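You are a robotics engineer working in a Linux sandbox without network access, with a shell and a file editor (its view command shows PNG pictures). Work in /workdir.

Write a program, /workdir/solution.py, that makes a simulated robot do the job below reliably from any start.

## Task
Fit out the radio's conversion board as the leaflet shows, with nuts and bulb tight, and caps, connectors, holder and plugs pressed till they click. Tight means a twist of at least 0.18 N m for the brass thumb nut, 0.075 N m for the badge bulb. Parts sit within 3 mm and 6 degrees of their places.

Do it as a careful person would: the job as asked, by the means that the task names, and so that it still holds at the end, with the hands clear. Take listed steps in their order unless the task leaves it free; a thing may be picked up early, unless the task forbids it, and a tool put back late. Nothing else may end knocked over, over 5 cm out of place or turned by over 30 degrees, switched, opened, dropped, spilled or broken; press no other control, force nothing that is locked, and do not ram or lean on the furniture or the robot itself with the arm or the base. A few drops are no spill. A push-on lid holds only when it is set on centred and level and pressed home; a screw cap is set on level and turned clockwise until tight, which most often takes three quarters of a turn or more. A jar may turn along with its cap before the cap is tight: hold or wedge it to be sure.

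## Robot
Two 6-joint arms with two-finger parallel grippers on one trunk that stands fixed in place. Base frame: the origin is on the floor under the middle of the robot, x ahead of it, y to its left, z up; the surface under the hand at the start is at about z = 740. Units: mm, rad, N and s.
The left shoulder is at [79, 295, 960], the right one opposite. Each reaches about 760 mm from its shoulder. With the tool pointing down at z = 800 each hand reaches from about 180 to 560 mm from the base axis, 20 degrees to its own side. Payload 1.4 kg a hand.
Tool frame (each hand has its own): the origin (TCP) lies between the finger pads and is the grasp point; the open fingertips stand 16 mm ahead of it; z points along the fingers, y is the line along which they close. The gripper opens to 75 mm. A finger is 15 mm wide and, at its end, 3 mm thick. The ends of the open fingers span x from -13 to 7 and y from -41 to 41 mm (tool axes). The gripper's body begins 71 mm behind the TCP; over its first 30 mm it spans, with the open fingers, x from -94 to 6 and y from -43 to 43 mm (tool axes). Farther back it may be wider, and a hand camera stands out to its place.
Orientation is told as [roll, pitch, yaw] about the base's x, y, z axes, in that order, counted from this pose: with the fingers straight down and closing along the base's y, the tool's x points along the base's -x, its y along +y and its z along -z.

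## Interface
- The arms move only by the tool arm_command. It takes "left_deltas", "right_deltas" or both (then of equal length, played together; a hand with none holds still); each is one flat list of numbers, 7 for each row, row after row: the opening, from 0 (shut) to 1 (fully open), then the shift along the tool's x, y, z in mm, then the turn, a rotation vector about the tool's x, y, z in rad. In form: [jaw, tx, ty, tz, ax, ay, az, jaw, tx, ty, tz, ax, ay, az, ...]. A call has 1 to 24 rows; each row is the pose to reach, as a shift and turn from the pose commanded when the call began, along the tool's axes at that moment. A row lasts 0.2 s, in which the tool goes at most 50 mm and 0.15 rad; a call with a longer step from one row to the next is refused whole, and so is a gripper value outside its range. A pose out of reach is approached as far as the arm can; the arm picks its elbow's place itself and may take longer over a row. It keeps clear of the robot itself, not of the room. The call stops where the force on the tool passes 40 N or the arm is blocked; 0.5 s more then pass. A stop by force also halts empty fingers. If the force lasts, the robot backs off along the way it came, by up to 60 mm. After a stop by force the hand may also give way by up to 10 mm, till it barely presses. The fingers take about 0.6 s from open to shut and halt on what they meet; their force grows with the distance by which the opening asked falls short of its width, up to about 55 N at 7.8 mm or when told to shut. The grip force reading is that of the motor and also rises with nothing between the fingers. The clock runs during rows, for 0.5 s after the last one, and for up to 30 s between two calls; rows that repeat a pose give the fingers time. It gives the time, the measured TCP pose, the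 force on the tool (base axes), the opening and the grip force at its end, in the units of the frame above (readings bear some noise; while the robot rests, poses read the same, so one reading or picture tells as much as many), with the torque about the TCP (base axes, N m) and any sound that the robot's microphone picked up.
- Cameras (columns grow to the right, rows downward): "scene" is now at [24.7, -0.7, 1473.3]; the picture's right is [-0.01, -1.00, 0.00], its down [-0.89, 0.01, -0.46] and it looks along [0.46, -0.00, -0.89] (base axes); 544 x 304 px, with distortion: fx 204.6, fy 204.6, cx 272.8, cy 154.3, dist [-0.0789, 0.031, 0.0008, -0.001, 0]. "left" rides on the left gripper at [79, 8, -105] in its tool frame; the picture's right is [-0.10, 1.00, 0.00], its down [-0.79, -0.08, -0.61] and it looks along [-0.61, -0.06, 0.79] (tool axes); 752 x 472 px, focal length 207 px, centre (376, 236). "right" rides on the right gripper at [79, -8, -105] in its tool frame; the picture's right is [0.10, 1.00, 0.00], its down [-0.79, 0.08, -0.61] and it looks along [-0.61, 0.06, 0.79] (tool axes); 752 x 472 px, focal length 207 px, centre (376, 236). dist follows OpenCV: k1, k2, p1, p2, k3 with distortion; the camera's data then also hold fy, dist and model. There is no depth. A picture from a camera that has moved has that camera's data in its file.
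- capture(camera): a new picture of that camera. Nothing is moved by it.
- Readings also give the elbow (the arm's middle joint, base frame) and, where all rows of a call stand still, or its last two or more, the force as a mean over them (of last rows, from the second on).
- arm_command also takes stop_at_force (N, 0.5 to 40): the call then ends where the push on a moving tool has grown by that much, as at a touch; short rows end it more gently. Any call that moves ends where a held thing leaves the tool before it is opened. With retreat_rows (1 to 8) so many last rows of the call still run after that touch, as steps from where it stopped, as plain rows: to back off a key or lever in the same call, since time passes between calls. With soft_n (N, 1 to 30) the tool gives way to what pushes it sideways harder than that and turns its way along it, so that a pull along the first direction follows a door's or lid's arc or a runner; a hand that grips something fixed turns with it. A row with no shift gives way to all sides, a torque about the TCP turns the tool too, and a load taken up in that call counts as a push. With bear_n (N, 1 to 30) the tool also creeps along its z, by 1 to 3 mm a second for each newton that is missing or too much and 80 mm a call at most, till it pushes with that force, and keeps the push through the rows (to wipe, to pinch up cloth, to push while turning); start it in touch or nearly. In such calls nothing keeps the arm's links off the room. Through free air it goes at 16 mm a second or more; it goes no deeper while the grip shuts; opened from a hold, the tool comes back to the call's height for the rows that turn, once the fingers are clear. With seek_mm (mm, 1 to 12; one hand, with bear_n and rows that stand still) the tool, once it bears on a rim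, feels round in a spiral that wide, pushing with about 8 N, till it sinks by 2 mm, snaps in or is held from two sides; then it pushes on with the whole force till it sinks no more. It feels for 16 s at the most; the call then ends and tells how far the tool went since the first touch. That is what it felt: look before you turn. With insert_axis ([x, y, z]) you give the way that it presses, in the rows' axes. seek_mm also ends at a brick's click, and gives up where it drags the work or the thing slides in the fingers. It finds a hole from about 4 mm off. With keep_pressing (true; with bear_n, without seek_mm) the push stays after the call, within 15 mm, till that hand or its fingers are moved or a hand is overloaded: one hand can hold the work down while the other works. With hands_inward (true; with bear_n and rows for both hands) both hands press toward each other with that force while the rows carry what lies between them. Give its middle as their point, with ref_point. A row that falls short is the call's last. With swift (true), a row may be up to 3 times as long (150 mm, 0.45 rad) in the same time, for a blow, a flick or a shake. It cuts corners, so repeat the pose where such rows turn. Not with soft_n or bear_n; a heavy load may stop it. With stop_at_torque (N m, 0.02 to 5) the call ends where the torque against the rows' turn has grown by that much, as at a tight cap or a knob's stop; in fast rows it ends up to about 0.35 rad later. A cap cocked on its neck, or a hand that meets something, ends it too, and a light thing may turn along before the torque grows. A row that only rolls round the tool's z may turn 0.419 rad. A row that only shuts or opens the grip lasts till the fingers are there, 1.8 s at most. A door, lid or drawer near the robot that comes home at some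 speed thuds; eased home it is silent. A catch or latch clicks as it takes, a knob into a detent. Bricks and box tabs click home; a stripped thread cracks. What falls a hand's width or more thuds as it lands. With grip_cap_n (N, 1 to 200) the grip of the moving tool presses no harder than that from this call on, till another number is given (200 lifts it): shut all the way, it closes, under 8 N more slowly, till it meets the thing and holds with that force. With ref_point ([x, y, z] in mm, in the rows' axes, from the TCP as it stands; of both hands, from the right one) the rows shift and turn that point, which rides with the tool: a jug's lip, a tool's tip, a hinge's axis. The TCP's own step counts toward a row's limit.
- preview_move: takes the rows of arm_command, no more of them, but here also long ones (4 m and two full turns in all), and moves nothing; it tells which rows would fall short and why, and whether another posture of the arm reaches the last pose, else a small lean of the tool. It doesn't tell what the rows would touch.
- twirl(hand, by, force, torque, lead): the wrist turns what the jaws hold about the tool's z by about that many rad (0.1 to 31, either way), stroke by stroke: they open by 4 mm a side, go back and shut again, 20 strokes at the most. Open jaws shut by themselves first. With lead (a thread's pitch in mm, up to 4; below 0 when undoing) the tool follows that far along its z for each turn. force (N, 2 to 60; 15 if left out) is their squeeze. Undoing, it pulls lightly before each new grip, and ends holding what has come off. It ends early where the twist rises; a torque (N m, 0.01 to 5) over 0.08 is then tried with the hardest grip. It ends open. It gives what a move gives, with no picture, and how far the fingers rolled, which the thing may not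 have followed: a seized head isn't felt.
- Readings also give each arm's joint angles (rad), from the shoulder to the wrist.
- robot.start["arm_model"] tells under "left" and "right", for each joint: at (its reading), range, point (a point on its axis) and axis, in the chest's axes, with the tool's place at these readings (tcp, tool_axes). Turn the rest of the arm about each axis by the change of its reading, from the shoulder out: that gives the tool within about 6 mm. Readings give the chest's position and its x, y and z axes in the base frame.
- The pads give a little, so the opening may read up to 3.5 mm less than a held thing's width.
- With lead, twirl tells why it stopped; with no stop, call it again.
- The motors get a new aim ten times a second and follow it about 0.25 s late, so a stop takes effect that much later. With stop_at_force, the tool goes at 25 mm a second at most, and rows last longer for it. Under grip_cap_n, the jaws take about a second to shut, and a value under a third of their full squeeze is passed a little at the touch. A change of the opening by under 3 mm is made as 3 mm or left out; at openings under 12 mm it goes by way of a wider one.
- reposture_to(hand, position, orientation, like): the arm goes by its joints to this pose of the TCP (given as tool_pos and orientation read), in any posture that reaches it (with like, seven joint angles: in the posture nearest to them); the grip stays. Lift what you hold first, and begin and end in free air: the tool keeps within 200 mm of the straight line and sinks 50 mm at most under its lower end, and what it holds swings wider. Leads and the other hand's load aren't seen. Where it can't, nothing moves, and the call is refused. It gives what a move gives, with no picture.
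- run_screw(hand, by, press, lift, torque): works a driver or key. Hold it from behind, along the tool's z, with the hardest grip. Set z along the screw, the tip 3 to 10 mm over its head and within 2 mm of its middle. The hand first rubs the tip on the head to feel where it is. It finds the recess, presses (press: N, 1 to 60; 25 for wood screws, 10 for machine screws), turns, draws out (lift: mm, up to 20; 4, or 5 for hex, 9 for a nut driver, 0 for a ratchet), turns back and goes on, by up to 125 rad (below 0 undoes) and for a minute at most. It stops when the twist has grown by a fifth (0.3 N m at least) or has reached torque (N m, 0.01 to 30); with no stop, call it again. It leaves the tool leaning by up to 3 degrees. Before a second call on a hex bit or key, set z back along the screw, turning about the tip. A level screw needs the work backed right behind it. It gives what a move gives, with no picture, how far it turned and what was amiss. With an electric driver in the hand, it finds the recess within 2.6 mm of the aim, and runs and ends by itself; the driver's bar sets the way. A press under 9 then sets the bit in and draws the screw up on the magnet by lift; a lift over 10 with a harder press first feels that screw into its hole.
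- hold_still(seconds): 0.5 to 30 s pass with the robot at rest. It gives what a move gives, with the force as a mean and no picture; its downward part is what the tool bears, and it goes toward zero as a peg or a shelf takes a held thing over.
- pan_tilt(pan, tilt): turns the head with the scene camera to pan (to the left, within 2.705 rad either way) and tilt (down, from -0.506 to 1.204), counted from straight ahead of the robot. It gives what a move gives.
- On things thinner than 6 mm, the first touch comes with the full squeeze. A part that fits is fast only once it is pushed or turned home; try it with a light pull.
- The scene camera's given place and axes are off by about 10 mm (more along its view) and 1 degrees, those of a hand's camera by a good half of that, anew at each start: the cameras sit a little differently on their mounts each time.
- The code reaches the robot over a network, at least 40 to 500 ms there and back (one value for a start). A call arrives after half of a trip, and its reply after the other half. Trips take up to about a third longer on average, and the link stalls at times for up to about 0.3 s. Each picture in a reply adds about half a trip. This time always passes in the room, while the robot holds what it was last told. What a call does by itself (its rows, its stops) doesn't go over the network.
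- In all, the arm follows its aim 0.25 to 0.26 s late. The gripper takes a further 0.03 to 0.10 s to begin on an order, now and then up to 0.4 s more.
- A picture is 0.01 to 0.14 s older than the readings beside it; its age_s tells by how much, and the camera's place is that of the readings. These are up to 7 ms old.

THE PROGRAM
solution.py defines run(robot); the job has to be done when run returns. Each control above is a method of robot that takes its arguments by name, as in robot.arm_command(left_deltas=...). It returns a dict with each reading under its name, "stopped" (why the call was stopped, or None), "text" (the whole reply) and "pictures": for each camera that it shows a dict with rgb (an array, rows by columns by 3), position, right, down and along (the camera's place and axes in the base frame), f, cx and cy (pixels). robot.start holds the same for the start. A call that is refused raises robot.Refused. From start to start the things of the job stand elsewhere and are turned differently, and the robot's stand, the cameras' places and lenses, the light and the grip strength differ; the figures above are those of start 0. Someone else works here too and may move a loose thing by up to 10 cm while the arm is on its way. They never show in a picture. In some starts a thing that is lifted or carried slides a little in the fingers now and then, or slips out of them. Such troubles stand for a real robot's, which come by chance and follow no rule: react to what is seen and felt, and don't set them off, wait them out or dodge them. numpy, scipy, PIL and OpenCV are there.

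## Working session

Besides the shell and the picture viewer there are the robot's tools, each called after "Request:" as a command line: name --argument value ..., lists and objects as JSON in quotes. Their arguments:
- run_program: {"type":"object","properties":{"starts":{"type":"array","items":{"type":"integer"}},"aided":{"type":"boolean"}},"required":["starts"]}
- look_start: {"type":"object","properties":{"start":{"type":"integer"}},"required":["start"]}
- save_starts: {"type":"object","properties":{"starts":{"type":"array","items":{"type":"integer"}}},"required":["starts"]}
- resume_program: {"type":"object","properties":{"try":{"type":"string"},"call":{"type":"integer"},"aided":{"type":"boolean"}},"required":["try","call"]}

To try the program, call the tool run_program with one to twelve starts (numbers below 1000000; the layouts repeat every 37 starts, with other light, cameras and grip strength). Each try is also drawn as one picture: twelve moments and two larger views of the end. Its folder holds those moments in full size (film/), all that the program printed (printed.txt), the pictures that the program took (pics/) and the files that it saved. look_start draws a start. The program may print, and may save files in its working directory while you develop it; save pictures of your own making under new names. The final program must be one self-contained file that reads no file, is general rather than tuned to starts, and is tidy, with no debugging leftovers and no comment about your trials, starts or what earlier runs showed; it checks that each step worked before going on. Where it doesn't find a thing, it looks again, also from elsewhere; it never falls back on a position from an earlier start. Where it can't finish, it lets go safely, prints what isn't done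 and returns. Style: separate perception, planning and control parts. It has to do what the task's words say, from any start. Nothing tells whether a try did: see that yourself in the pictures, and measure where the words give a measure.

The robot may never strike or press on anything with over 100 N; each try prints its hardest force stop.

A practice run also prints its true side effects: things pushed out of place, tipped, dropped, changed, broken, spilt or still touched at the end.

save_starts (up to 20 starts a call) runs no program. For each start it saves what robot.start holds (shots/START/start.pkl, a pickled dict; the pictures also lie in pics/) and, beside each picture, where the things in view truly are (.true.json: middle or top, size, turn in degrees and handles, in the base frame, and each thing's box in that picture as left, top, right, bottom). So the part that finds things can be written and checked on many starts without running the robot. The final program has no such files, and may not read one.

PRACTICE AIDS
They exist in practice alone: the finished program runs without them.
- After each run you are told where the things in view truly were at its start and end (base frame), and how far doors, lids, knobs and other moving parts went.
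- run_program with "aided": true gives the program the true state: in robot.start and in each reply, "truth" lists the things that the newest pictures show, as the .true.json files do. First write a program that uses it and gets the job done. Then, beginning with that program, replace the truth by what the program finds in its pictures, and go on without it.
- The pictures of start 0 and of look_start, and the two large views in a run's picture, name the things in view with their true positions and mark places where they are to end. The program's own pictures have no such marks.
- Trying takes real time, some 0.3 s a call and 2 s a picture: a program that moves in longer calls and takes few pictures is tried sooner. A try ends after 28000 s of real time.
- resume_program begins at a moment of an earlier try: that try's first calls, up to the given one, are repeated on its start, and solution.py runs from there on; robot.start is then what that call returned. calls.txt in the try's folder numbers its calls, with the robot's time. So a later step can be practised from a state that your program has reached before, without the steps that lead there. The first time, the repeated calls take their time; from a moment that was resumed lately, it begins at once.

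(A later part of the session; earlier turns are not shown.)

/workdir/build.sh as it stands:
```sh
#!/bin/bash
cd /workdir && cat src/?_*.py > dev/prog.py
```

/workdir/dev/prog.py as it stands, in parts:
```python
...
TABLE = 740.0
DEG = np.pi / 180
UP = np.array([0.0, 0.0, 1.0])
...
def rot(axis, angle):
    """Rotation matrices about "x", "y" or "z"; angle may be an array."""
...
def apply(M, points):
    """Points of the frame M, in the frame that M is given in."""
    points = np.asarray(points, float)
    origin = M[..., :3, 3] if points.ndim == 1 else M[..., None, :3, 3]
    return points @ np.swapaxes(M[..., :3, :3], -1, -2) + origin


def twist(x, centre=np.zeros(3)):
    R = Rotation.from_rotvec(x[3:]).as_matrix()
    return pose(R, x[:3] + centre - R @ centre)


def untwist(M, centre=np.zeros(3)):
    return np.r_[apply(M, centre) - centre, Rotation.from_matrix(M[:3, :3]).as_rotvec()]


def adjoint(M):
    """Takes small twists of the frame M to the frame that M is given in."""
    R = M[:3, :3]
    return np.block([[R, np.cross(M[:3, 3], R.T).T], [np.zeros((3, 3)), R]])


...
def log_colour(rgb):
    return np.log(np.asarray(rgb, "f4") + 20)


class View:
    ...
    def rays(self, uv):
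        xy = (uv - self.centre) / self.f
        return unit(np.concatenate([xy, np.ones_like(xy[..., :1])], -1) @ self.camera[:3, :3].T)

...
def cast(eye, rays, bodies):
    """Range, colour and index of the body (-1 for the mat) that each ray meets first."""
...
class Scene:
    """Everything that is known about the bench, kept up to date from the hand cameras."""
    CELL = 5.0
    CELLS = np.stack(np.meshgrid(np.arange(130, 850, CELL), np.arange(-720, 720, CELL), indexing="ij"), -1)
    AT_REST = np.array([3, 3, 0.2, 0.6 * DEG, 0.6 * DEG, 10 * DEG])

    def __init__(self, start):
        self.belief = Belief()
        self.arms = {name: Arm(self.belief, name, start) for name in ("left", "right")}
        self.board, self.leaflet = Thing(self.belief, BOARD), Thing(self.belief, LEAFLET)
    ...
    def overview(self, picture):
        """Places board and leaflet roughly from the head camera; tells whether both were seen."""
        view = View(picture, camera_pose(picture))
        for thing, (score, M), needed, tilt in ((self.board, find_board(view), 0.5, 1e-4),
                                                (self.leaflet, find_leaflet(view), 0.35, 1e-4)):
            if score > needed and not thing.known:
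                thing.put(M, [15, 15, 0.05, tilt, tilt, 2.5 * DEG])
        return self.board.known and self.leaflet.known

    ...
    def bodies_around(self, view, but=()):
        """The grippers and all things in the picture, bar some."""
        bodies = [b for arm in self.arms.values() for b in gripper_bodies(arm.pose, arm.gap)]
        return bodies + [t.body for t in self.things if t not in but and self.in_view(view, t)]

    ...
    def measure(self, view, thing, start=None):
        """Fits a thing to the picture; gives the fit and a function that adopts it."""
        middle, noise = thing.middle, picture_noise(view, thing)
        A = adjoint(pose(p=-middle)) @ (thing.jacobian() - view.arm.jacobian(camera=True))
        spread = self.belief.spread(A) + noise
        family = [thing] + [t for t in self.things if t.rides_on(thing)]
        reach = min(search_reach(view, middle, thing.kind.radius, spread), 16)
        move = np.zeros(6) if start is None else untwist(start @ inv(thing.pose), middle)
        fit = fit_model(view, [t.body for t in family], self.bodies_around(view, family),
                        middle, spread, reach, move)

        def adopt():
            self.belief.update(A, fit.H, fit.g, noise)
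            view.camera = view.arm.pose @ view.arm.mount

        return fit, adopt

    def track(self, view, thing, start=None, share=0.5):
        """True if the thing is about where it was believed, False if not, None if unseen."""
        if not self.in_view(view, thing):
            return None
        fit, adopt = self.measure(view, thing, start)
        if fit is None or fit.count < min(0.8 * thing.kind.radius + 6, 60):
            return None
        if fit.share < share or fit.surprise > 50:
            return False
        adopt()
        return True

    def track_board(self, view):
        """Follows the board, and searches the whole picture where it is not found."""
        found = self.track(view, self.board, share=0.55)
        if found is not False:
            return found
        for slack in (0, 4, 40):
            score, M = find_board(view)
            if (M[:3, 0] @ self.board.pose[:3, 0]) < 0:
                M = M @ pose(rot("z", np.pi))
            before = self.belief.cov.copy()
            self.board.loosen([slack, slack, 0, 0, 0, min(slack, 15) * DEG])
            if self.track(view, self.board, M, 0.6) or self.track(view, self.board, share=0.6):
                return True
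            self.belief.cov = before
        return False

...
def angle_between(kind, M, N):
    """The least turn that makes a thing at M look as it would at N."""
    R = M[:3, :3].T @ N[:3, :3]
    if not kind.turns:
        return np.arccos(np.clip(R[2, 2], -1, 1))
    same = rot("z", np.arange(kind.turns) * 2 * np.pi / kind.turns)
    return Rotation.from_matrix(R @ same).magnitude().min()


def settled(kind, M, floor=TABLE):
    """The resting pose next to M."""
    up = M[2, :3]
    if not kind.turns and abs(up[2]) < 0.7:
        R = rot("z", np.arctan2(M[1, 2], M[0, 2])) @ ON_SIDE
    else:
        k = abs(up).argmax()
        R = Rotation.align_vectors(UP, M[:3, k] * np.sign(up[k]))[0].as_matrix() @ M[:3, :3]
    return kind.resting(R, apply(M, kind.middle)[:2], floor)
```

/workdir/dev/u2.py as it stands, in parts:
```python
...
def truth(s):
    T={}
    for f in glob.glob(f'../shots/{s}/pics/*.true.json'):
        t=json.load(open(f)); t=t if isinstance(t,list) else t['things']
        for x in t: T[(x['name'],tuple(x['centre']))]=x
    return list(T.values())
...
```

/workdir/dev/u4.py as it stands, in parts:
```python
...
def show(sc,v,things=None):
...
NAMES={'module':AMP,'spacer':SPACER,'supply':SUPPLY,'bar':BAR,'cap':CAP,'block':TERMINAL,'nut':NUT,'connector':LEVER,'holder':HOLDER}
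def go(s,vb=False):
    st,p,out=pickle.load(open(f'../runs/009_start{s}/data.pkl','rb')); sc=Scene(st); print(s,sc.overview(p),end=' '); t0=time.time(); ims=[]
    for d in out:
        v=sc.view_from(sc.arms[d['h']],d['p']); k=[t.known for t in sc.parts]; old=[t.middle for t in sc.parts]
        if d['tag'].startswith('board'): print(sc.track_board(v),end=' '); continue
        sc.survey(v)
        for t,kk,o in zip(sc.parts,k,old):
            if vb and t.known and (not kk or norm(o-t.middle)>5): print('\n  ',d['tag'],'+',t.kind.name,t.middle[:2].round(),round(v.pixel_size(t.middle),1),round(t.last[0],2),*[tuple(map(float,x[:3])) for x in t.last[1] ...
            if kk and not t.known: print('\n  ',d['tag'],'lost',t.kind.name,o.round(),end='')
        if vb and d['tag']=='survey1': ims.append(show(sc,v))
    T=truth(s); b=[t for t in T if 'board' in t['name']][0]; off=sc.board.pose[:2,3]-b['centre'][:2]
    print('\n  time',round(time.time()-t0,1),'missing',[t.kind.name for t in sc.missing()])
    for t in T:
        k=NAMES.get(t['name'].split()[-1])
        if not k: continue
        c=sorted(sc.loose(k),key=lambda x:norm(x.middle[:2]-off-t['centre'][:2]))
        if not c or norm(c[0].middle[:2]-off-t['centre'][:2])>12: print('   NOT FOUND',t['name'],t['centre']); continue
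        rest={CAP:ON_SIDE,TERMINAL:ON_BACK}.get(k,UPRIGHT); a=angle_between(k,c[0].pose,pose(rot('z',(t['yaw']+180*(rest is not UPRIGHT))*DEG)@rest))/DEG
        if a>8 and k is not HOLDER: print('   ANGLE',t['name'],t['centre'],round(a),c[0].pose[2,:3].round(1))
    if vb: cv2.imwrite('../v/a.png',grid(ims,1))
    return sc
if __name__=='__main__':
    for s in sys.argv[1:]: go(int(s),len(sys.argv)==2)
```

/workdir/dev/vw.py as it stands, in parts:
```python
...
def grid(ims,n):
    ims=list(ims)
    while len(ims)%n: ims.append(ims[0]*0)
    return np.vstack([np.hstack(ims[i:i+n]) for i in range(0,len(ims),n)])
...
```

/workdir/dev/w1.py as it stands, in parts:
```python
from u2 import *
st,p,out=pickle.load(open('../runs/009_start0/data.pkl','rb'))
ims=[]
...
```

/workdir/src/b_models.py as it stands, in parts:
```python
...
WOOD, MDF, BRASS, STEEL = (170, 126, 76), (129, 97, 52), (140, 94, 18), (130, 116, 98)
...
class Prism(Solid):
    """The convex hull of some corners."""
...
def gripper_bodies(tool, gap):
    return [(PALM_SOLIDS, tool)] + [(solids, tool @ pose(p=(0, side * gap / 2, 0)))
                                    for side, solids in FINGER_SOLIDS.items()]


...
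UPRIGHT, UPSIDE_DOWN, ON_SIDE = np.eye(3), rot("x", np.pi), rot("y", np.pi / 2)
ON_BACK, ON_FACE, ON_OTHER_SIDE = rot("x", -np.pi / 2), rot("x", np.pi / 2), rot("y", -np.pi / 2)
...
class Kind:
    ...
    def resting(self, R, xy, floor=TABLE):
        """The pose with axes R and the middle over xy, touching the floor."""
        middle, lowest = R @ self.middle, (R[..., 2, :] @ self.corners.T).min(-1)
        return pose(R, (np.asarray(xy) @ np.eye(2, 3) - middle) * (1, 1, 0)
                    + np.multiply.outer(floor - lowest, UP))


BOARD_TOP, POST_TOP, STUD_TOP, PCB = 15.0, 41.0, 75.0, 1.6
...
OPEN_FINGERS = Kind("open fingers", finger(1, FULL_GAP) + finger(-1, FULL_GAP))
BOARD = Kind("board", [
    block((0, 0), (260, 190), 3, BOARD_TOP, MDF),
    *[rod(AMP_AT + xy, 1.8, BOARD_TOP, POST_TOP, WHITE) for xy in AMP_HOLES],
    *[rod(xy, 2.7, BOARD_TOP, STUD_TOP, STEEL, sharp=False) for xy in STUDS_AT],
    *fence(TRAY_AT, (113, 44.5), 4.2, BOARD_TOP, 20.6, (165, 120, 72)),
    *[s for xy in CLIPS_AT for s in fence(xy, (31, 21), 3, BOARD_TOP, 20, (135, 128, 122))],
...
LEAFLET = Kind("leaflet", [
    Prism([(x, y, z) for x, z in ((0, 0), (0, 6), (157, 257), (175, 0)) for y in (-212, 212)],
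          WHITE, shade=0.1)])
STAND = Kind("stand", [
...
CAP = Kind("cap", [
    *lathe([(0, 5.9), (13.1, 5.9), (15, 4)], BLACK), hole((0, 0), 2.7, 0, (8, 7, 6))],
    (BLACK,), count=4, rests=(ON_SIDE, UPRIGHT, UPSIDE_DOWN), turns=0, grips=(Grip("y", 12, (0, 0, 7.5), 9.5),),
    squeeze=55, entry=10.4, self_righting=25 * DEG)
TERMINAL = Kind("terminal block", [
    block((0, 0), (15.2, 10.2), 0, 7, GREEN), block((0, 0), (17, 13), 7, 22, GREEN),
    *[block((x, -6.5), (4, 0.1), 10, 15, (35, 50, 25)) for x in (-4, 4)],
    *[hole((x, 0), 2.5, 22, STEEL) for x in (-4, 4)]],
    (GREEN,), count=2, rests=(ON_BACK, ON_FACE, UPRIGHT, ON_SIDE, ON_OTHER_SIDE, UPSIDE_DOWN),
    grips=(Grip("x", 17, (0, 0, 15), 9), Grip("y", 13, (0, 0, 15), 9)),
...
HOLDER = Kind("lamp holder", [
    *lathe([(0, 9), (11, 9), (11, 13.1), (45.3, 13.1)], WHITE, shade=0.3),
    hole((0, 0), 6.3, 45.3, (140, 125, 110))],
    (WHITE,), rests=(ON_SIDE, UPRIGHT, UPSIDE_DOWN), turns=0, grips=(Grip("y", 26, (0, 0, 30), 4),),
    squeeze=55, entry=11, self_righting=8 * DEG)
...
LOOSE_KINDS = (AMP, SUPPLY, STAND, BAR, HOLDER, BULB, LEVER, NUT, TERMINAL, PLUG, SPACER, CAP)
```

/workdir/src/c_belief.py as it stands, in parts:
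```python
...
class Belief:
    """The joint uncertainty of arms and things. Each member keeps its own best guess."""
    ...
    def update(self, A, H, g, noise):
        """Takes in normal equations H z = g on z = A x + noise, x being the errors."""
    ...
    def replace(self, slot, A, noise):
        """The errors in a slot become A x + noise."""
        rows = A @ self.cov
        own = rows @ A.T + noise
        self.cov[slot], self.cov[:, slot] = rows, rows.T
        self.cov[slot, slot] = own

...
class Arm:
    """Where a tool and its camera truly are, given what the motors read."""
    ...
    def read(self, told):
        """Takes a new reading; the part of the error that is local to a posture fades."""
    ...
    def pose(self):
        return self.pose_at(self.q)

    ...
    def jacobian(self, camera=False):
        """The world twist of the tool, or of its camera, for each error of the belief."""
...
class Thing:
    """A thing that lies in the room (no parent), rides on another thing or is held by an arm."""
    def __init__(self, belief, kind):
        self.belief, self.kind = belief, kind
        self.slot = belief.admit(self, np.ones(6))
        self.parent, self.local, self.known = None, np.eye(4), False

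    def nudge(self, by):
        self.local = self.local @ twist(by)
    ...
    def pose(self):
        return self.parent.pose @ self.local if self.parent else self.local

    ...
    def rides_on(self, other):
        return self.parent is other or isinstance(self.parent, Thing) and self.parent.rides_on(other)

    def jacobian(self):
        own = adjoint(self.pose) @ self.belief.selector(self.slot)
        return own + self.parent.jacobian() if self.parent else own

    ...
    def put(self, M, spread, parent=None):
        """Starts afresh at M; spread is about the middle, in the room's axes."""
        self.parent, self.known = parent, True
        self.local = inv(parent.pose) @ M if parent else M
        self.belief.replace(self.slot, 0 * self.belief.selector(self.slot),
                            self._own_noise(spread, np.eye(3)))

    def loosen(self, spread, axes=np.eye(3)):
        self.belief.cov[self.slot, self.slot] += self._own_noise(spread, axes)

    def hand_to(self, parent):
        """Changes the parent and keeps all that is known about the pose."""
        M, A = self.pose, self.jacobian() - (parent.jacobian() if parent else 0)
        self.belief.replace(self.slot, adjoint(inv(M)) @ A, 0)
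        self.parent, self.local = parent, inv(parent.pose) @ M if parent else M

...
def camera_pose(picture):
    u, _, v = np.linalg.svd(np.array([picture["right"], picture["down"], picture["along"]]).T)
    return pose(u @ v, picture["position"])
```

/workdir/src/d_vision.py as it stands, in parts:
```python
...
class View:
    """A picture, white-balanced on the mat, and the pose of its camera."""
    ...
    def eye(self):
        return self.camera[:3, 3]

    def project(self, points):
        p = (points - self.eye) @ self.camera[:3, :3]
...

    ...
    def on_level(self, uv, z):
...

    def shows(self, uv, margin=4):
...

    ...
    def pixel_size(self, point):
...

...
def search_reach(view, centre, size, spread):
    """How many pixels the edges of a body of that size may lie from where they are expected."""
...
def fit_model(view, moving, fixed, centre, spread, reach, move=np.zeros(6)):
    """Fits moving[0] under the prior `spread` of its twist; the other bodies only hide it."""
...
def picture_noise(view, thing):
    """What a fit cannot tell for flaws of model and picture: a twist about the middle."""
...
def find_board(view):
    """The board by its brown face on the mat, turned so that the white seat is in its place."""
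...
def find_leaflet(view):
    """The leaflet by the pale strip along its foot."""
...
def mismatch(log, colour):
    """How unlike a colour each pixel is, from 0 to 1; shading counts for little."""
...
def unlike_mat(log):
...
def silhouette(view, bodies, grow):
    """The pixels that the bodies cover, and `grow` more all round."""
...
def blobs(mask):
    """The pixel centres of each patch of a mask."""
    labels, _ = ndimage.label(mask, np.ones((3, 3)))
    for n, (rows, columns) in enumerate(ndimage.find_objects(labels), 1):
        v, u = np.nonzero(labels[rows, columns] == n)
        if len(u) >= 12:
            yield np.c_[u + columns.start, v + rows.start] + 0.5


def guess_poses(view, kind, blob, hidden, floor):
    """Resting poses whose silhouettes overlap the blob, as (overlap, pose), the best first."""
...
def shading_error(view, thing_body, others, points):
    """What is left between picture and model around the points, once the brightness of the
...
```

View /workdir/v/a.png

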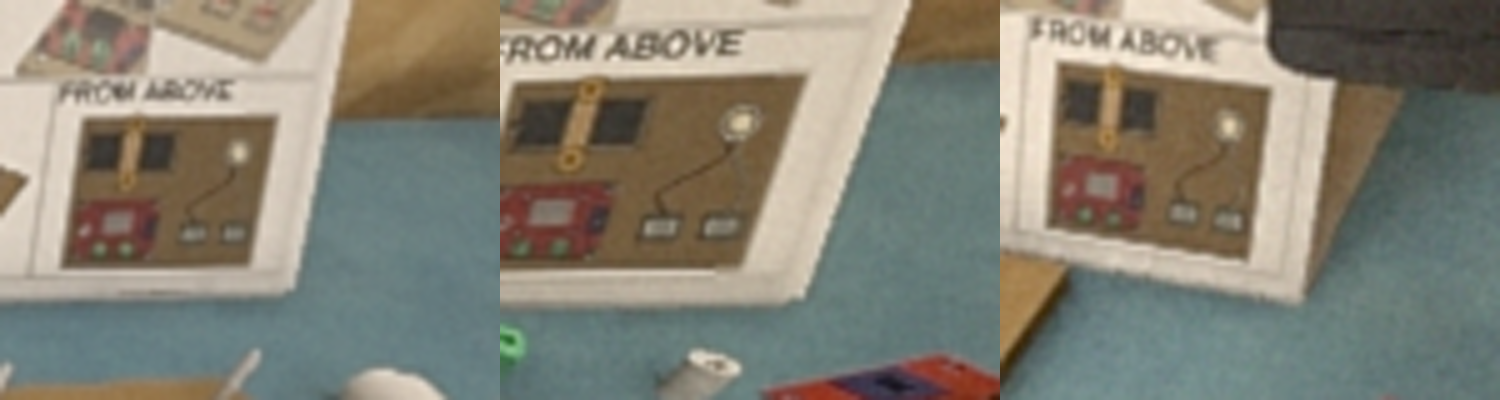

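```bash
cd /workdir && python - <<'E'
s=open('src/b_models.py').read()
s=s.replace('''    Prism([(x, y, z) for x, z in ((0, 0), (0, 6), (157, 257), (175, 0)) for y in (-212, 212)],
          WHITE, shade=0.1)])''','''    Prism([(x, y, z) for x, z in outline for y in (-212, 212)], colour, sharp=sharp, shade=0.1)
    for outline, colour, sharp in ((((0, 0), (0, 4), (75, 124), (76, 122)), WHITE, True),
                                   (((75, 124), (76, 122), (170, 276), (171, 274)), WHITE, False),
                                   (((2, 0), (171, 272), (175, 0)), MDF, False))])''')
open('src/b_models.py','w').write(s)
s=open('src/c_belief.py').read()
s=s.replace('''        self.parent, self.local, self.known = None, np.eye(4), False
''','''        self.parent, self.local, self.known = None, np.eye(4), False
        self.grain = np.inf     # the size of a pixel in the picture in which it was recognised
''')
open('src/c_belief.py','w').write(s)
E
cat > src/e_scene.py <<'E'
class Scene:
    """Everything that is known about the bench, kept up to date from the hand cameras."""
    CELL = 5.0
    CELLS = np.stack(np.meshgrid(np.arange(130, 850, CELL), np.arange(-720, 720, CELL), indexing="ij"), -1)
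    AT_REST = np.array([20, 20, 0.2, 0.6 * DEG, 0.6 * DEG, 20 * DEG])

    def __init__(self, start):
        self.belief = Belief()
        self.arms = {name: Arm(self.belief, name, start) for name in ("left", "right")}
        self.board, self.leaflet = Thing(self.belief, BOARD), Thing(self.belief, LEAFLET)
        self.parts = []
        self.mat = np.zeros(self.CELLS.shape[:2], bool)

    @property
    def things(self):
        return [t for t in (self.board, self.leaflet, *self.parts) if t.known]

    def loose(self, kind):
        return [t for t in self.parts if t.kind is kind and t.loose]

    def missing(self):
        return [k for k in LOOSE_KINDS if sum(t.kind is k for t in self.things) < k.count]

    def spare(self, kind):
        """A thing of that kind that stands for nothing yet."""
        thing = next((t for t in self.parts if t.kind is kind and not t.known), None)
        if thing is None:
            thing = Thing(self.belief, kind)
            self.parts.append(thing)
        return thing

    def overview(self, picture):
        """Places board and leaflet roughly from the head camera; tells whether both were seen."""
        view = View(picture, camera_pose(picture))
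        (board_score, board), (leaflet_score, leaflet) = find_board(view), find_leaflet(view)
        if board_score > 0.5 and leaflet_score > 0.35:
            self.board.put(board, [15, 15, 0.05, 1e-4, 1e-4, 2.5 * DEG])
            self.leaflet.put(leaflet, [7, 12, 0.05, 1e-4, 1e-4, 2 * DEG], self.board)
            self.leaflet.hand_to(None)
        return self.board.known

    def view_from(self, arm, picture):
        arm.read(camera_pose(picture) @ inv(arm.told_mount))
        view = View(picture, arm.pose @ arm.mount)
        view.arm = arm
        return view

    def bodies_around(self, view, but=()):
        """The grippers and all things in the picture, bar some."""
        bodies = [b for arm in self.arms.values() if arm not in but
                  for b in gripper_bodies(arm.pose, arm.gap)]
        return bodies + [t.body for t in self.things if t not in but and self.in_view(view, t)]

    @staticmethod
    def in_view(view, thing):
        middle = thing.middle
        return view.shows(view.project(middle), -thing.kind.radius / view.pixel_size(middle))

    def floor_under(self, point):
        x, y, _ = apply(inv(self.board.pose), point)
        return TABLE + BOARD_TOP * (abs(x) < BOARD.high[0] and abs(y) < BOARD.high[1])

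    # ---- following what is known

    def measure(self, view, thing, start=None, reach=16):
        """Fits a thing to the picture; gives the fit and a function that adopts it."""
        middle, noise = thing.middle, picture_noise(view, thing)
        A = adjoint(pose(p=-middle)) @ (thing.jacobian() - view.arm.jacobian(camera=True))
        spread = self.belief.spread(A) + noise
        family = [thing] + [t for t in self.things if t.rides_on(thing)]
        others = self.bodies_around(view, family + [view.arm] * (thing.kind is OPEN_FINGERS))
        reach = min(search_reach(view, middle, thing.kind.radius, spread), reach)
        move = np.zeros(6) if start is None else untwist(start @ inv(thing.pose), middle)
        fit = fit_model(view, [t.body for t in family], others, middle, spread, reach, move)

        def adopt():
            self.belief.update(A, fit.H, fit.g, noise)
            view.camera = view.arm.pose @ view.arm.mount

        return fit, adopt

    def track(self, view, thing, start=None, share=0.5, reach=16):
        """True if the thing is about where it was believed, False if not, None if unseen."""
        if not self.in_view(view, thing):
            return None
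        fit, adopt = self.measure(view, thing, start, reach)
        if fit is None or fit.count < min(0.8 * thing.kind.radius + 6, 60):
            return None
        if fit.share < share or fit.surprise > 50:
            return False
        adopt()
        return True

    def track_board(self, view):
        """Follows the board, and searches the whole picture where it is not found."""
        found = self.track(view, self.board, share=0.55)
        if found is not False:
            return found
        M = find_board(view)[1]
        if M[:3, 0] @ self.board.pose[:3, 0] < 0:
            M = M @ pose(rot("z", np.pi))
        for slack in (0, 4, 40):
            before = self.belief.cov.copy()
            self.board.loosen([slack, slack, 0, 0, 0, min(slack, 15) * DEG])
            if self.track(view, self.board, M, 0.6) or self.track(view, self.board, share=0.6):
                return True
            self.belief.cov = before
        return False

    def track_fingers(self, view):
        """The wide open fingers tell how the camera sits on its gripper."""
        fingers = self.spare(OPEN_FINGERS)
        fingers.put(view.arm.pose, np.full(6, 1e-4), view.arm)
        found = self.track(view, fingers, share=0.6)
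        fingers.known = False
        return found

    # ---- finding what is not

    def survey(self, view, grain=1.9):
        """Follows, forgets and finds the loose things that show in pixels finer than `grain`."""
        self.track_board(view)
        self.track(view, self.leaflet, share=0.45)
        doubted = []
        for thing in sorted(self.parts, key=lambda t: -t.kind.radius):
            if thing.loose and view.pixel_size(thing.middle) < grain:
                tracked, pixel = self.track(view, thing), view.pixel_size(thing.middle)
                colours = self._colours_at(view, thing)
                if colours is not None and (not tracked or pixel < 0.8 * thing.grain):
                    doubted.append((thing, tracked or colours > 0.4 and pixel > 0.9 * thing.grain))
        for thing, _ in doubted:
            thing.known = False
        strange = unlike_mat(view.log)
        found = self._search(view, strange, grain)
        for thing, plausible in doubted:
            twin = next((f for f in found if overlap(f[:2], (thing.kind, thing.pose))), None)
            if twin is None:
                thing.known = bool(plausible)
            elif twin[0] is thing.kind and (view.pixel_size(thing.middle) < 1.1 * thing.grain or not plausible):
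                self._settle(view, thing, twin[1])
                found = [f for f in found if f is not twin]
            elif plausible and view.pixel_size(thing.middle) > thing.grain:
                thing.known = True
                found = [f for f in found if f is not twin]
        for kind, M in found:
            self._settle(view, self.spare(kind), M)
        self._chart_mat(view, strange)

    def _settle(self, view, thing, M):
        thing.put(M, self.AT_REST)
        thing.grain = view.pixel_size(thing.middle)
        thing.known = bool(self.track(view, thing, reach=3))

    def _colours_at(self, view, thing):
        """The share of the thing's place that shows its colours; None unless in plain sight."""
        own = silhouette(view, [thing.body], 0)
        sight = norm(thing.middle - view.eye)
        nearer = [b for b in self.bodies_around(view, [thing, self.board, self.leaflet])
                  if norm(b[1][:3, 3] - view.eye) < sight + 20]
        seen = own & ~silhouette(view, nearer, 2)
        if seen.sum() < max(0.75 * own.sum(), 25) or not view.shows(view.project(thing.middle), 15):
            return None
        return np.mean(np.min([mismatch(view.log[seen], c) for c in thing.kind.palette], axis=0) < 0.8)

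    def _search(self, view, strange, grain):
        """Kinds and poses that explain the patches of colour which no known thing covers."""
        found, wanted = [], self.missing()
        bodies = self.bodies_around(view)
        slab = silhouette(view, [(BOARD.solids[:1], self.board.pose)], 2)
        fittings = [(BOARD.solids[1:], M) if solids is BOARD.solids else (solids, M) for solids, M in bodies]
        hidden = silhouette(view, fittings, 2)
        strange = np.where(slab, np.minimum(strange, mismatch(view.log, MDF)), strange)
        for palette in dict.fromkeys(kind.palette for kind in LOOSE_KINDS):
            unlike = np.min([mismatch(view.log, colour) for colour in palette], axis=0)
            for blob in blobs((unlike < 0.9) & (unlike < strange) & ~hidden):
                spot = view.on_level(blob.mean(0), TABLE + 10)
                floor = self.floor_under(view.on_level(blob.mean(0), TABLE + BOARD_TOP + 6))
                kinds = [k for k in LOOSE_KINDS if k.palette == palette and (floor == TABLE or k in wanted)]
                if view.pixel_size(spot) < grain and self._on_bench(spot) and view.shows(blob, 2).all():
                    match = recognise(view, kinds, blob, hidden, floor, bodies)
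                    if match:
                        found.append(match)
                        bodies.append((match[0].solids, match[1]))
                        hidden = hidden | silhouette(view, bodies[-1:], 2)
        return found

    def _on_bench(self, spot):
        x, y = spot[:2] - self.board.pose[:2, 3]
        return -290 < x < 250 and -545 < y < 480

    def _chart_mat(self, view, strange):
        points = np.dstack([self.CELLS, np.full(self.mat.shape, TABLE)])
        uv = view.project(points)
        seen = view.shows(uv) & (norm(points - view.eye, axis=-1) < 2 * (view.eye[2] - TABLE))
        u, v = uv[seen].astype(int).T
        bare = cv2.dilate(strange, np.ones((3, 3), "u1"))[v, u] < 0.95
        self.mat[seen] = np.where(silhouette(view, self.bodies_around(view), 4)[v, u], self.mat[seen], bare)


def recognise(view, kinds, blob, hidden, floor, others):
    """Tries the ways in which the kinds could make this blob; gives the best kind and pose."""
    guesses = [(score, kind, M) for kind in kinds for score, M in guess_poses(view, kind, blob, hidden, floor)]
    guesses.sort(key=lambda guess: -guess[0])
    tried, matches = [], []
    for score, kind, M in guesses:
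        if score < max(0.45, guesses[0][0] - 0.17) or len(tried) == 10:
            break
        if all(k is not kind or angle_between(kind, M, N) > 35 * DEG for k, N in tried):
            tried.append((kind, M))
            middle, slack = apply(M, kind.middle), 2.5 + 0.06 * kind.radius
            spread = np.diag(np.square([slack, slack, 1, 1 * DEG, 1 * DEG, 12 * DEG]))
            fit = fit_model(view, [(kind.solids, M)], others, middle, spread,
                            min(search_reach(view, middle, kind.radius, spread), 12))
            if fit and fit.count >= 14 and fit.share > 0.55:
                matches.append((kind, twist(fit.move, middle) @ M))
    if not matches:
        return None
    points = np.vstack([apply(M, kind.corners) for kind, M in matches])
    kind, M = min(matches, key=lambda m: shading_error(view, (m[0].solids, m[1]), others, points))
    return kind, settled(kind, M, floor)


def overlap(a, b):
    """Whether two things, each a kind and a pose, lie in the same place."""
    def inside(kind, M, other, N):
        point = apply(inv(N) @ M, kind.middle)
        return ((point > other.low - 3) & (point < other.high + 3)).all()
    return inside(*a, *b) or inside(*b, *a)


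def angle_between(kind, M, N):
    """The least turn that makes a thing at M look as it would at N."""
    R = M[:3, :3].T @ N[:3, :3]
    if not kind.turns:
        return np.arccos(np.clip(R[2, 2], -1, 1))
    same = rot("z", np.arange(kind.turns) * 2 * np.pi / kind.turns)
    return Rotation.from_matrix(R @ same).magnitude().min()


def settled(kind, M, floor=TABLE):
    """The resting pose next to M."""
    up = M[2, :3]
    if not kind.turns and abs(up[2]) < 0.7:
        R = rot("z", np.arctan2(M[1, 2], M[0, 2])) @ ON_SIDE
    else:
        k = abs(up).argmax()
        R = Rotation.align_vectors(UP, M[:3, k] * np.sign(up[k]))[0].as_matrix() @ M[:3, :3]
    return kind.resting(R, apply(M, kind.middle)[:2], floor)


E
python - <<'E'
s=open('/workdir/src/d_vision.py').read()
s=s.replace('''    """The pixel centres of each patch of a mask."""
    labels, _ = ndimage.label(mask, np.ones((3, 3)))''','''    """The pixel centres of each patch of a mask."""
    mask = cv2.morphologyEx(mask.astype("u1"), cv2.MORPH_CLOSE, np.ones((3, 3), "u1"))
    labels, _ = ndimage.label(ndimage.binary_opening(mask, np.ones((2, 2))), np.ones((3, 3)))''')
open('/workdir/src/d_vision.py','w').write(s)
s=open('/workdir/dev/u4.py').read()
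a=s.index('def go('); 
s=s[:a]+'''def go(s,vb=False):
    st,p,out=pickle.load(open(f'../runs/009_start{s}/data.pkl','rb')); sc=Scene(st); print(s,sc.overview(p),end=' '); t0=time.time(); ims=[]; n={'left':0,'right':0}; F=''; L=''
    for d in out:
        v=sc.view_from(sc.arms[d['h']],d['p']); old={t:(t.middle,t.grain) for t in sc.parts if t.known}
        if n[d['h']]<3: f=sc.track_fingers(v); n[d['h']]+=bool(f); F+=str(f)[0]
        if d['tag'].startswith('board'): print(str(sc.track_board(v))[0],end=''); continue
        sc.survey(v); L+=str(sc.track(v,sc.leaflet,share=.45))[0]
        for t in sc.parts:
            if vb and t.known and (t not in old or old[t][1]!=t.grain): print('\\n  ',d['tag'],'=' if t in old else '+',t.kind.name,t.middle.round(),round(t.grain,1),t.pose[:3,2].round(1),end='')
            if t in old and not t.known and vb: print('\\n  ',d['tag'],'lost',t.kind.name,old[t][0].round(),end='')
        if vb and d['tag']==vb: ims.append(show(sc,v))
    T=truth(s); b=[t for t in T if 'board' in t['name']][0]; off=sc.board.pose[:2,3]-b['centre'][:2]
    print(' fingers',F,'leaflet',L,'time',round(time.time()-t0,1),'missing',[k.name for k in sc.missing()],'extra',[(t.kind.name,t.middle.round().tolist(),round(t.grain,1)) for t in sc.things if len(sc.loose(t.kind))>t.kind.count])
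    for t in T:
        k=NAMES.get(t['name'].split()[-1])
        if not k: continue
        c=sorted(sc.loose(k),key=lambda x:norm(x.middle[:2]-off-t['centre'][:2]))
        if not c or norm(c[0].middle[:2]-off-t['centre'][:2])>12: print('   NOT FOUND',t['name'],t['centre']); continue
        rest={CAP:ON_SIDE,TERMINAL:ON_BACK}.get(k,UPRIGHT); a=angle_between(k,c[0].pose,pose(rot('z',(t['yaw']+180*(rest is not UPRIGHT))*DEG)@rest))/DEG
        if a>8 and k is not HOLDER: print('   ANGLE',t['name'],t['centre'],round(a),c[0].pose[2,:3].round(1),round(c[0].grain,2))
    if vb: cv2.imwrite('../v/a.png',grid(ims,1))
    return sc
if __name__=='__main__':
    if sys.argv[-1].isdigit():
        for s in sys.argv[1:]: go(int(s))
    else: go(int(sys.argv[1]),sys.argv[2])
'''
open('/workdir/dev/u4.py','w').write(s)
E
./build.sh; cd dev; export OMP_NUM_THREADS=1 OPENBLAS_NUM_THREADS=1; (python u4.py 0 1 3 4 6 > /tmp/o1 2>&1 &  python u4.py 9 12 14 17 18 > /tmp/o2 2>&1; wait); cat /tmp/o1 /tmp/o2
```

```text
0 True TTTTTT fingers TTTTTT leaflet NNNNNNNNTNNN time 10.2 missing [] extra []
1 True TTTT fingers TTTTTT leaflet NTTTNTTFFNNF time 12.2 missing ['thumb nut', 'plug'] extra []
   ANGLE black post cap [524.0, -291.0, 746.0] 179 [-1. -0. -0.] 0.69
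   NOT FOUND brass thumb nut [722.0, 373.0, 747.0]
3 True TTTTTT fingers TTTTTT leaflet NTTTNTNNFNNF time 11.3 missing ['amplifier', 'plug', 'cap'] extra []
   NOT FOUND red amplifier module [583.0, -270.0, 751.0]
   ANGLE black post cap [529.0, -125.0, 746.0] 10 [-1. -0. -0.] 1.15
4 True TTTTTT fingers TTTTTT leaflet NNTNNNTNTNNN time 10.6 missing [] extra [('spacer', [424.0, 175.0, 747.0], np.float64(1.1)), ('spacer', [483.0, -57.0, 747.0], np.float64(0.7)), ('spacer', [376.0, 146.0, 746.0], np.float64(0.7)), ('spacer', [581.0, -143.0, 747.0], np.float64(1.1)), ('spacer', [479.0, -220.0, 747.0], np.float64(0.5))]
   ANGLE black post cap [417.0, -36.0, 746.0] 179 [-1. -0. -0.] 0.61
6 True TTTTTT fingers TTTTTT leaflet NTTTNTNNFNNF time 9.7 missing [] extra []
9 True TTFTTT fingers TTTTTT leaflet NTTTNTNNFNNF time 13.9 missing ['cap'] extra []
   ANGLE white spacer [659.0, 128.0, 747.0] 90 [-1.  0.  0.] 1.79
12 True TTTTTTT fingers TTTFTTT leaflet NNTNNTFNTNF time 7.6 missing ['thumb nut', 'spacer'] extra []
   NOT FOUND white spacer [516.0, -217.0, 747.0]
   NOT FOUND brass thumb nut [217.0, 340.0, 747.0]
14 True TTTT fingers TTTTTT leaflet NNNNNNNTTTNT time 9.0 missing [] extra []
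   ANGLE black post cap [466.0, -113.0, 746.0] 179 [-1.  0.  0.] 0.74
17 True TTFT fingers TTTTTT leaflet NNTTNNNNFNNN time 12.2 missing ['thumb nut', 'plug'] extra []
   NOT FOUND brass thumb nut [421.0, 459.0, 747.0]
18 True TTTTTT fingers TTTTTT leaflet NNTNNTNNTNFN time 10.1 missing ['lamp holder', 'spacer', 'cap'] extra []
   NOT FOUND white spacer [285.0, -392.0, 747.0]
   NOT FOUND black post cap [575.0, -524.0, 746.0]
   NOT FOUND black post cap [286.0, -302.0, 746.0]
```

```bash
cd /workdir/dev; export OMP_NUM_THREADS=1 OPENBLAS_NUM_THREADS=1; cat > w6.py <<'E'
from u4 import *
def crop(v,P,span,n=240):
    uv=v.project(np.array(P,float)); h=span/2/v.pixel_size(np.array(P,float)); im=gam((np.exp(v.log)-20).clip(0,255).astype('u1')[...,::-1],.6)
    A=np.array([[2*h/n,0,uv[0]-h-.5],[0,2*h/n,uv[1]-h-.5]]); return cv2.warpAffine(im,A,(n,n),flags=cv2.INTER_CUBIC|cv2.WARP_INVERSE_MAP)[::-1,::-1].copy()
def best(s,sc,P,span,k=2):
    st,p,out=pickle.load(open(f'../runs/009_start{s}/data.pkl','rb')); V=[sc.view_from(sc.arms[d['h']],d['p']) for d in out]; P=np.array(P,float)
    V=sorted([v for v in V if v.shows(v.project(P),10) and (P-v.eye)@v.camera[:3,2]>30],key=lambda v:norm(v.eye-P)); return [crop(v,P,span) for v in V[:k]]
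if __name__=='__main__':
  ims=[]
  for s,L in ((1,[((524,-291,746),45),((722,373,747),70)]),(4,[((417,-36,746),45),((424,175,747),60),((376,146,747),60)]),(14,[((466,-113,746),45)]),(3,[((583,-270,750),160)]),(17,[((421,459,747),70)]),(18,[((285,-392,747),70)])):
    sc=go(s); b=[t for t in truth(s) if 'board' in t['name']][0]; off=np.r_[sc.board.pose[:2,3]-b['centre'][:2],0]
    for P,sp in L: ims+=best(s,sc,P+off*(P[0] not in(424,376)),sp)
    if s in(1,3,17): ims+=best(s,sc,sc.loose(SUPPLY)[0].middle+(-60,80,0),300,2)
  cv2.imwrite('../v/a.png',grid(ims,6))
E
python w6.py >/dev/null
```

```text
(no output)
```

View /workdir/v/a.png

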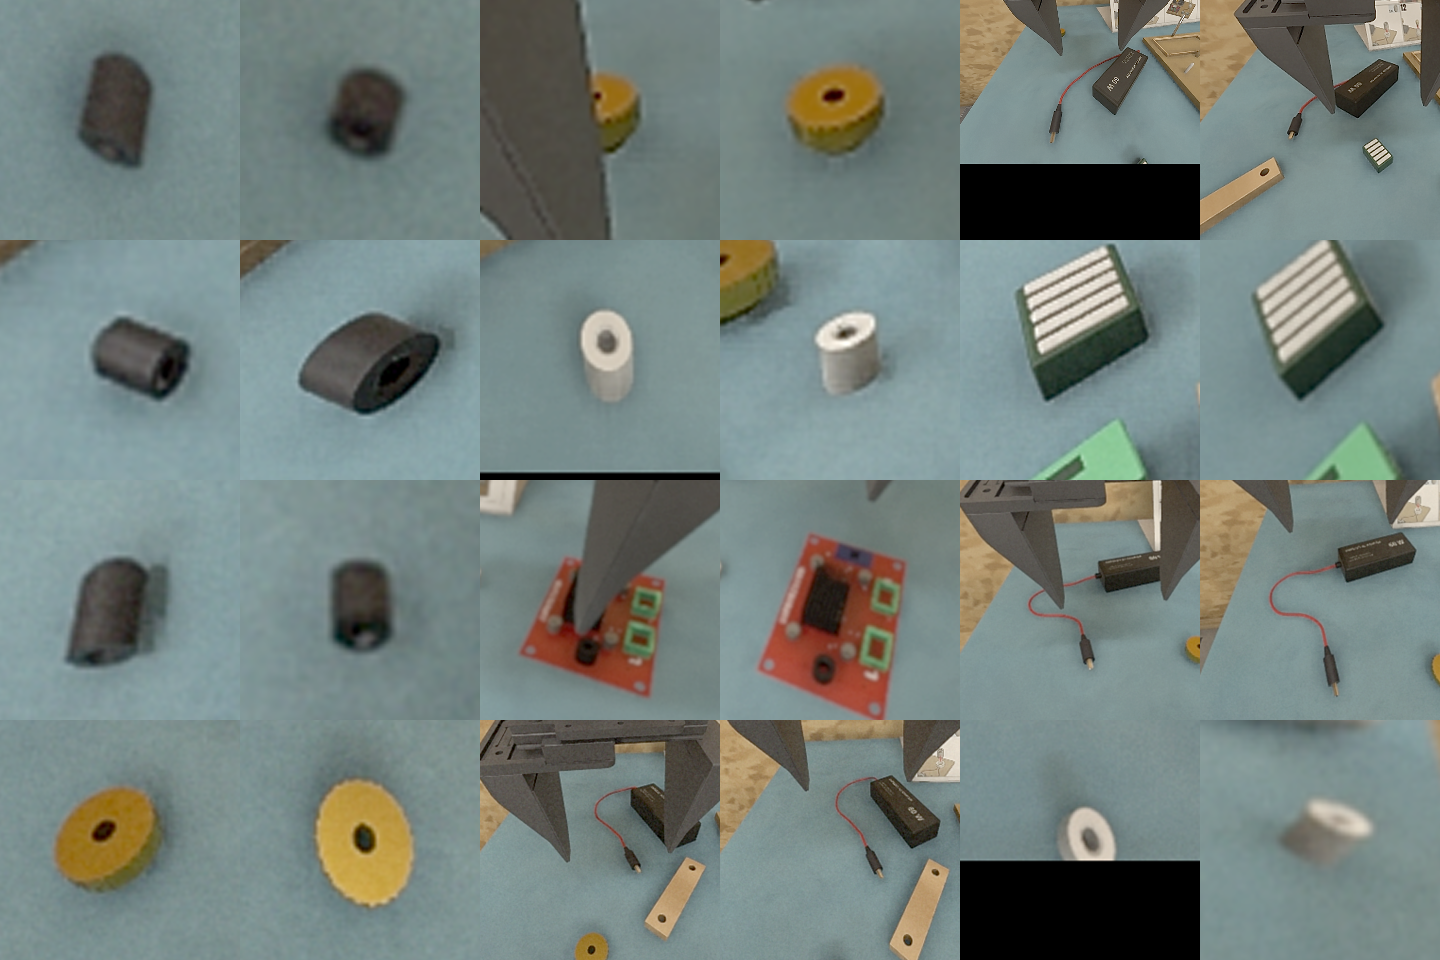

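```bash
cd /workdir/dev; export OMP_NUM_THREADS=1 OPENBLAS_NUM_THREADS=1; cat > w7.py <<'E'
# build benchmark: views with calibrated cameras + reference poses
from u4 import *
B=[]
for s in map(int,sys.argv[2:]):
    sc=go(s); st,p,out=pickle.load(open(f'../runs/009_start{s}/data.pkl','rb')); T=truth(s); b=[t for t in T if 'board' in t['name']][0]; off=sc.board.pose[:2,3]-b['centre'][:2]
    ref=[]
    for t in T:
        k=NAMES.get(t['name'].split()[-1])
        if not k or k is HOLDER: continue
        rest={CAP:ON_SIDE,TERMINAL:ON_BACK}.get(k,UPRIGHT); ref.append((k.name,k.resting(rot('z',(t['yaw']+180*(rest is not UPRIGHT))*DEG)@rest,t['centre'][:2]+off)))
    ref+=[(t.kind.name,t.pose) for t in sc.things if t.loose and all(norm(apply(M,t.kind.middle)-t.middle)>25 for n,M in ref)]
    V=[]
    for d in out:
        v=sc.view_from(sc.arms[d['h']],d['p']); sc.track_board(v); V.append(dict(h=d['h'],tag=d['tag'],p=d['p'],C=v.camera,tool=v.arm.pose))
    B.append(dict(s=s,ref=ref,V=V,board=sc.board.pose,leaflet=sc.leaflet.pose))
pickle.dump(B,open(sys.argv[1],'wb'))
E
(python w7.py b1.pkl 0 1 3 4 6 >/dev/null & python w7.py b2.pkl 9 12 14 17 18 >/dev/null; wait)
cat > w8.py <<'E'
from u4 import *
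from w6 import crop
from multiprocessing import Pool
import collections
K={k.name:k for k in LOOSE_KINDS}; st=pickle.load(open('../runs/009_start0/data.pkl','rb'))[0]
def one(b):
    R=[]
    for d in b['V']:
        if d['tag'] in('board1','board2','board3'): continue
        sc=Scene(st); sc.board.put(b['board'],np.ones(6)); sc.leaflet.put(b['leaflet'],np.ones(6)); v=View(d['p'],d['C']); G=gripper_bodies(d['tool'],75)
        sc.bodies_around=lambda v,but=(): G+[sc.board.body,sc.leaflet.body]; sc.missing=lambda:[]
        found=sc._search(v,unlike_mat(v.log),1.9); used=set()
        for n,M in b['ref']:
            k=K[n]; m=apply(M,k.middle); px=v.pixel_size(m); f=[i for i,x in enumerate(found) if norm(apply(x[1],x[0].middle)-m)<16]; used|=set(f[:1])
            own=silhouette(v,[(k.solids,M)],0)
            if px>1.6 or (m-v.eye)@v.camera[:3,2]<40 or not v.shows(v.project(apply(M,k.corners)),6).all() or (own&silhouette(v,G,4)).sum()>.03*own.sum(): continue
            r='none' if not f else 'kind' if found[f[0]][0] is not k else 'angle' if angle_between(k,found[f[0]][1],M)>20*DEG and not(k is SPACER and abs(found[f[0]][1][2,2])>.9) else 'ok'
            R.append((n,px,r,b['s'],d['h'],d['tag'],crop(v,m,k.radius*3.5,150) if r!='ok' else None))
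        for i,x in enumerate(found):
            m=apply(x[1],x[0].middle)
            if i not in used: R.append((x[0].name,v.pixel_size(m),'extra',b['s'],d['h'],d['tag'],crop(v,m,x[0].radius*5,150)))
    return R
if __name__=='__main__':
    B=pickle.load(open('b1.pkl','rb'))+pickle.load(open('b2.pkl','rb')); R=sum(Pool(2).map(one,B),[])
    for n in K: print(n.ljust(16),*[str(dict(collections.Counter(r[2] for r in R if r[0]==n and lo<=r[1]<hi))).replace("'",'') for lo,hi in((0,.85),(.85,1.2),(1.2,2))])
    ims=[]
    for r in sorted([r for r in R if r[2]!='ok' and (len(sys.argv)<2 or r[0].split()[-1] in sys.argv[1:])],key=lambda r:r[1])[:60]:
        im=r[6]; cv2.putText(im,f'{r[0].split()[-1][:6]} {r[2]} {r[1]:.2f}',(2,12),0,.42,(0,255,255)); cv2.putText(im,f'{r[3]} {r[4]} {r[5]}',(2,146),0,.42,(0,255,255)); ims.append(im)
    cv2.imwrite('../v/a.png',grid(ims,10))
E
time python w8.py
```

```text
amplifier        {} {none: 1, ok: 11} {ok: 17, none: 1}
power supply     {} {angle: 1, ok: 9, none: 1} {ok: 16, angle: 1}
stand            {} {ok: 26} {ok: 25}
clamp bar        {ok: 6} {ok: 20, none: 1} {ok: 16, none: 2}
lamp holder      {ok: 5, none: 1} {ok: 20, none: 1} {ok: 11, kind: 1, extra: 1, none: 1}
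bulb             {ok: 3} {ok: 18, none: 3, extra: 2} {ok: 17, none: 2, extra: 3}
lever connector  {none: 2, ok: 5, kind: 1} {ok: 45, kind: 1} {ok: 41, angle: 3, none: 1, kind: 1}
thumb nut        {ok: 9} {ok: 34, none: 9} {ok: 48, none: 3}
terminal block   {ok: 8} {ok: 44, angle: 3} {ok: 38, angle: 7, none: 1}
plug             {extra: 1, ok: 4} {ok: 13, extra: 9} {ok: 11, extra: 11}
spacer           {ok: 24, extra: 1, kind: 1, none: 1} {ok: 82, kind: 2} {ok: 74, none: 17, kind: 3, extra: 4}
cap              {ok: 24, angle: 2} {ok: 59, angle: 14, extra: 5} {angle: 32, ok: 39, none: 5, extra: 19}
real	1m26.064s
user	2m23.075s
sys	0m1.984s
```

View /workdir/v/a.png

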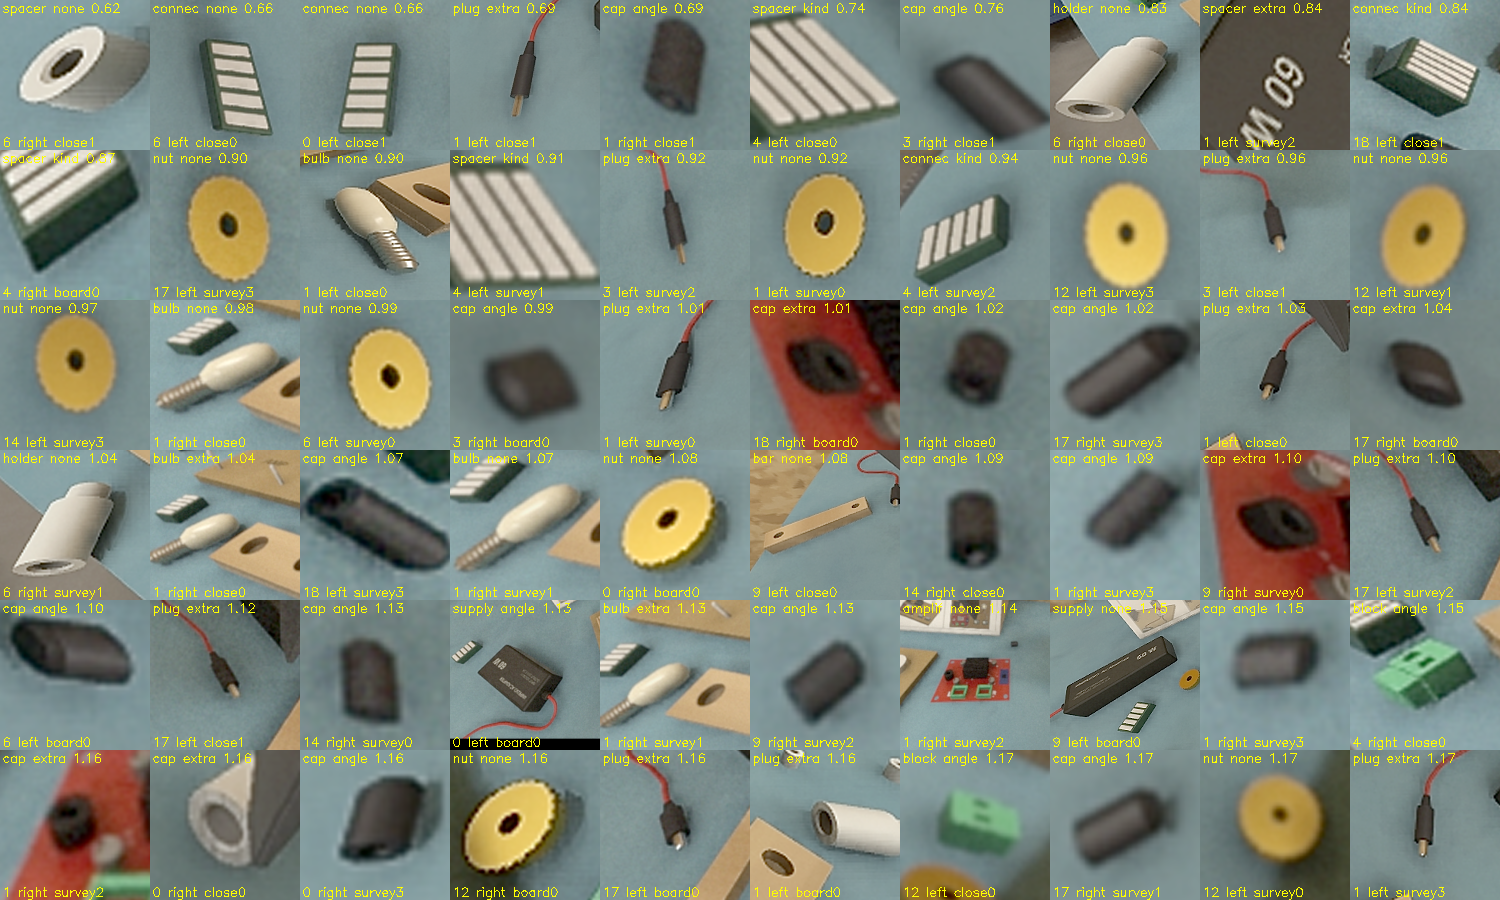

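```bash
cd /workdir/dev; export OMP_NUM_THREADS=1 OPENBLAS_NUM_THREADS=1; cat > w9.py <<'E'
from u4 import *
from w6 import crop
B=pickle.load(open('b1.pkl','rb'))+pickle.load(open('b2.pkl','rb')); C=[]
for b in B:
    for d in b['V']:
        v=View(d['p'],d['C']); G=gripper_bodies(d['tool'],75); hid=silhouette(v,G,4)
        for n,M in b['ref']:
            m=apply(M,CAP.middle)
            if n!='cap' or v.pixel_size(m)>1.1 or (m-v.eye)@v.camera[:3,2]<40 or not v.shows(v.project(apply(M,CAP.corners)),6).all() or (silhouette(v,[(CAP.solids,M)],0)&hid).any(): continue
            sp=np.diag(np.square([2.5,2.5,1,.02,.02,.15])); f=fit_model(v,[(CAP.solids,M)],G,m,sp,6)
            if f and f.share>.5: C.append((v,twist(f.move,m)@M,G))
print(len(C)); 
C.sort(key=lambda c:c[0].pixel_size(c[1][:3,3])); ims=[]
for v,M,G in C[:20]:
    m=apply(M,CAP.middle); ims.append(crop(v,m,30,150)); uv=np.dstack(np.meshgrid(np.arange(-30,31),np.arange(-30,31)))+v.project(m).astype(int)
    col=cast(v.eye,v.rays((uv[:,:,None]+np.array([(.25,.25),(.75,.25),(.25,.75),(.75,.75)])).reshape(-1,2)),[(CAP.solids,M)])[1].reshape(61,61,4,3).mean(2)
    import copy; w=copy.copy(v); w.log=v.log.copy(); ok=v.shows(uv,0); w.log[uv[ok][:,1],uv[ok][:,0]]=log_colour(ndimage.gaussian_filter(col,(.6,.6,0)))[ok]; ims.append(crop(w,m,30,150))
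cv2.imwrite('../v/a.png',grid(ims,10)); 
for v,M,G in C: v.log=v.log.astype('f2')
pickle.dump([(v,M) for v,M,G in C],open('caps.pkl','wb'))
E
python w9.py
```

```text
89
```

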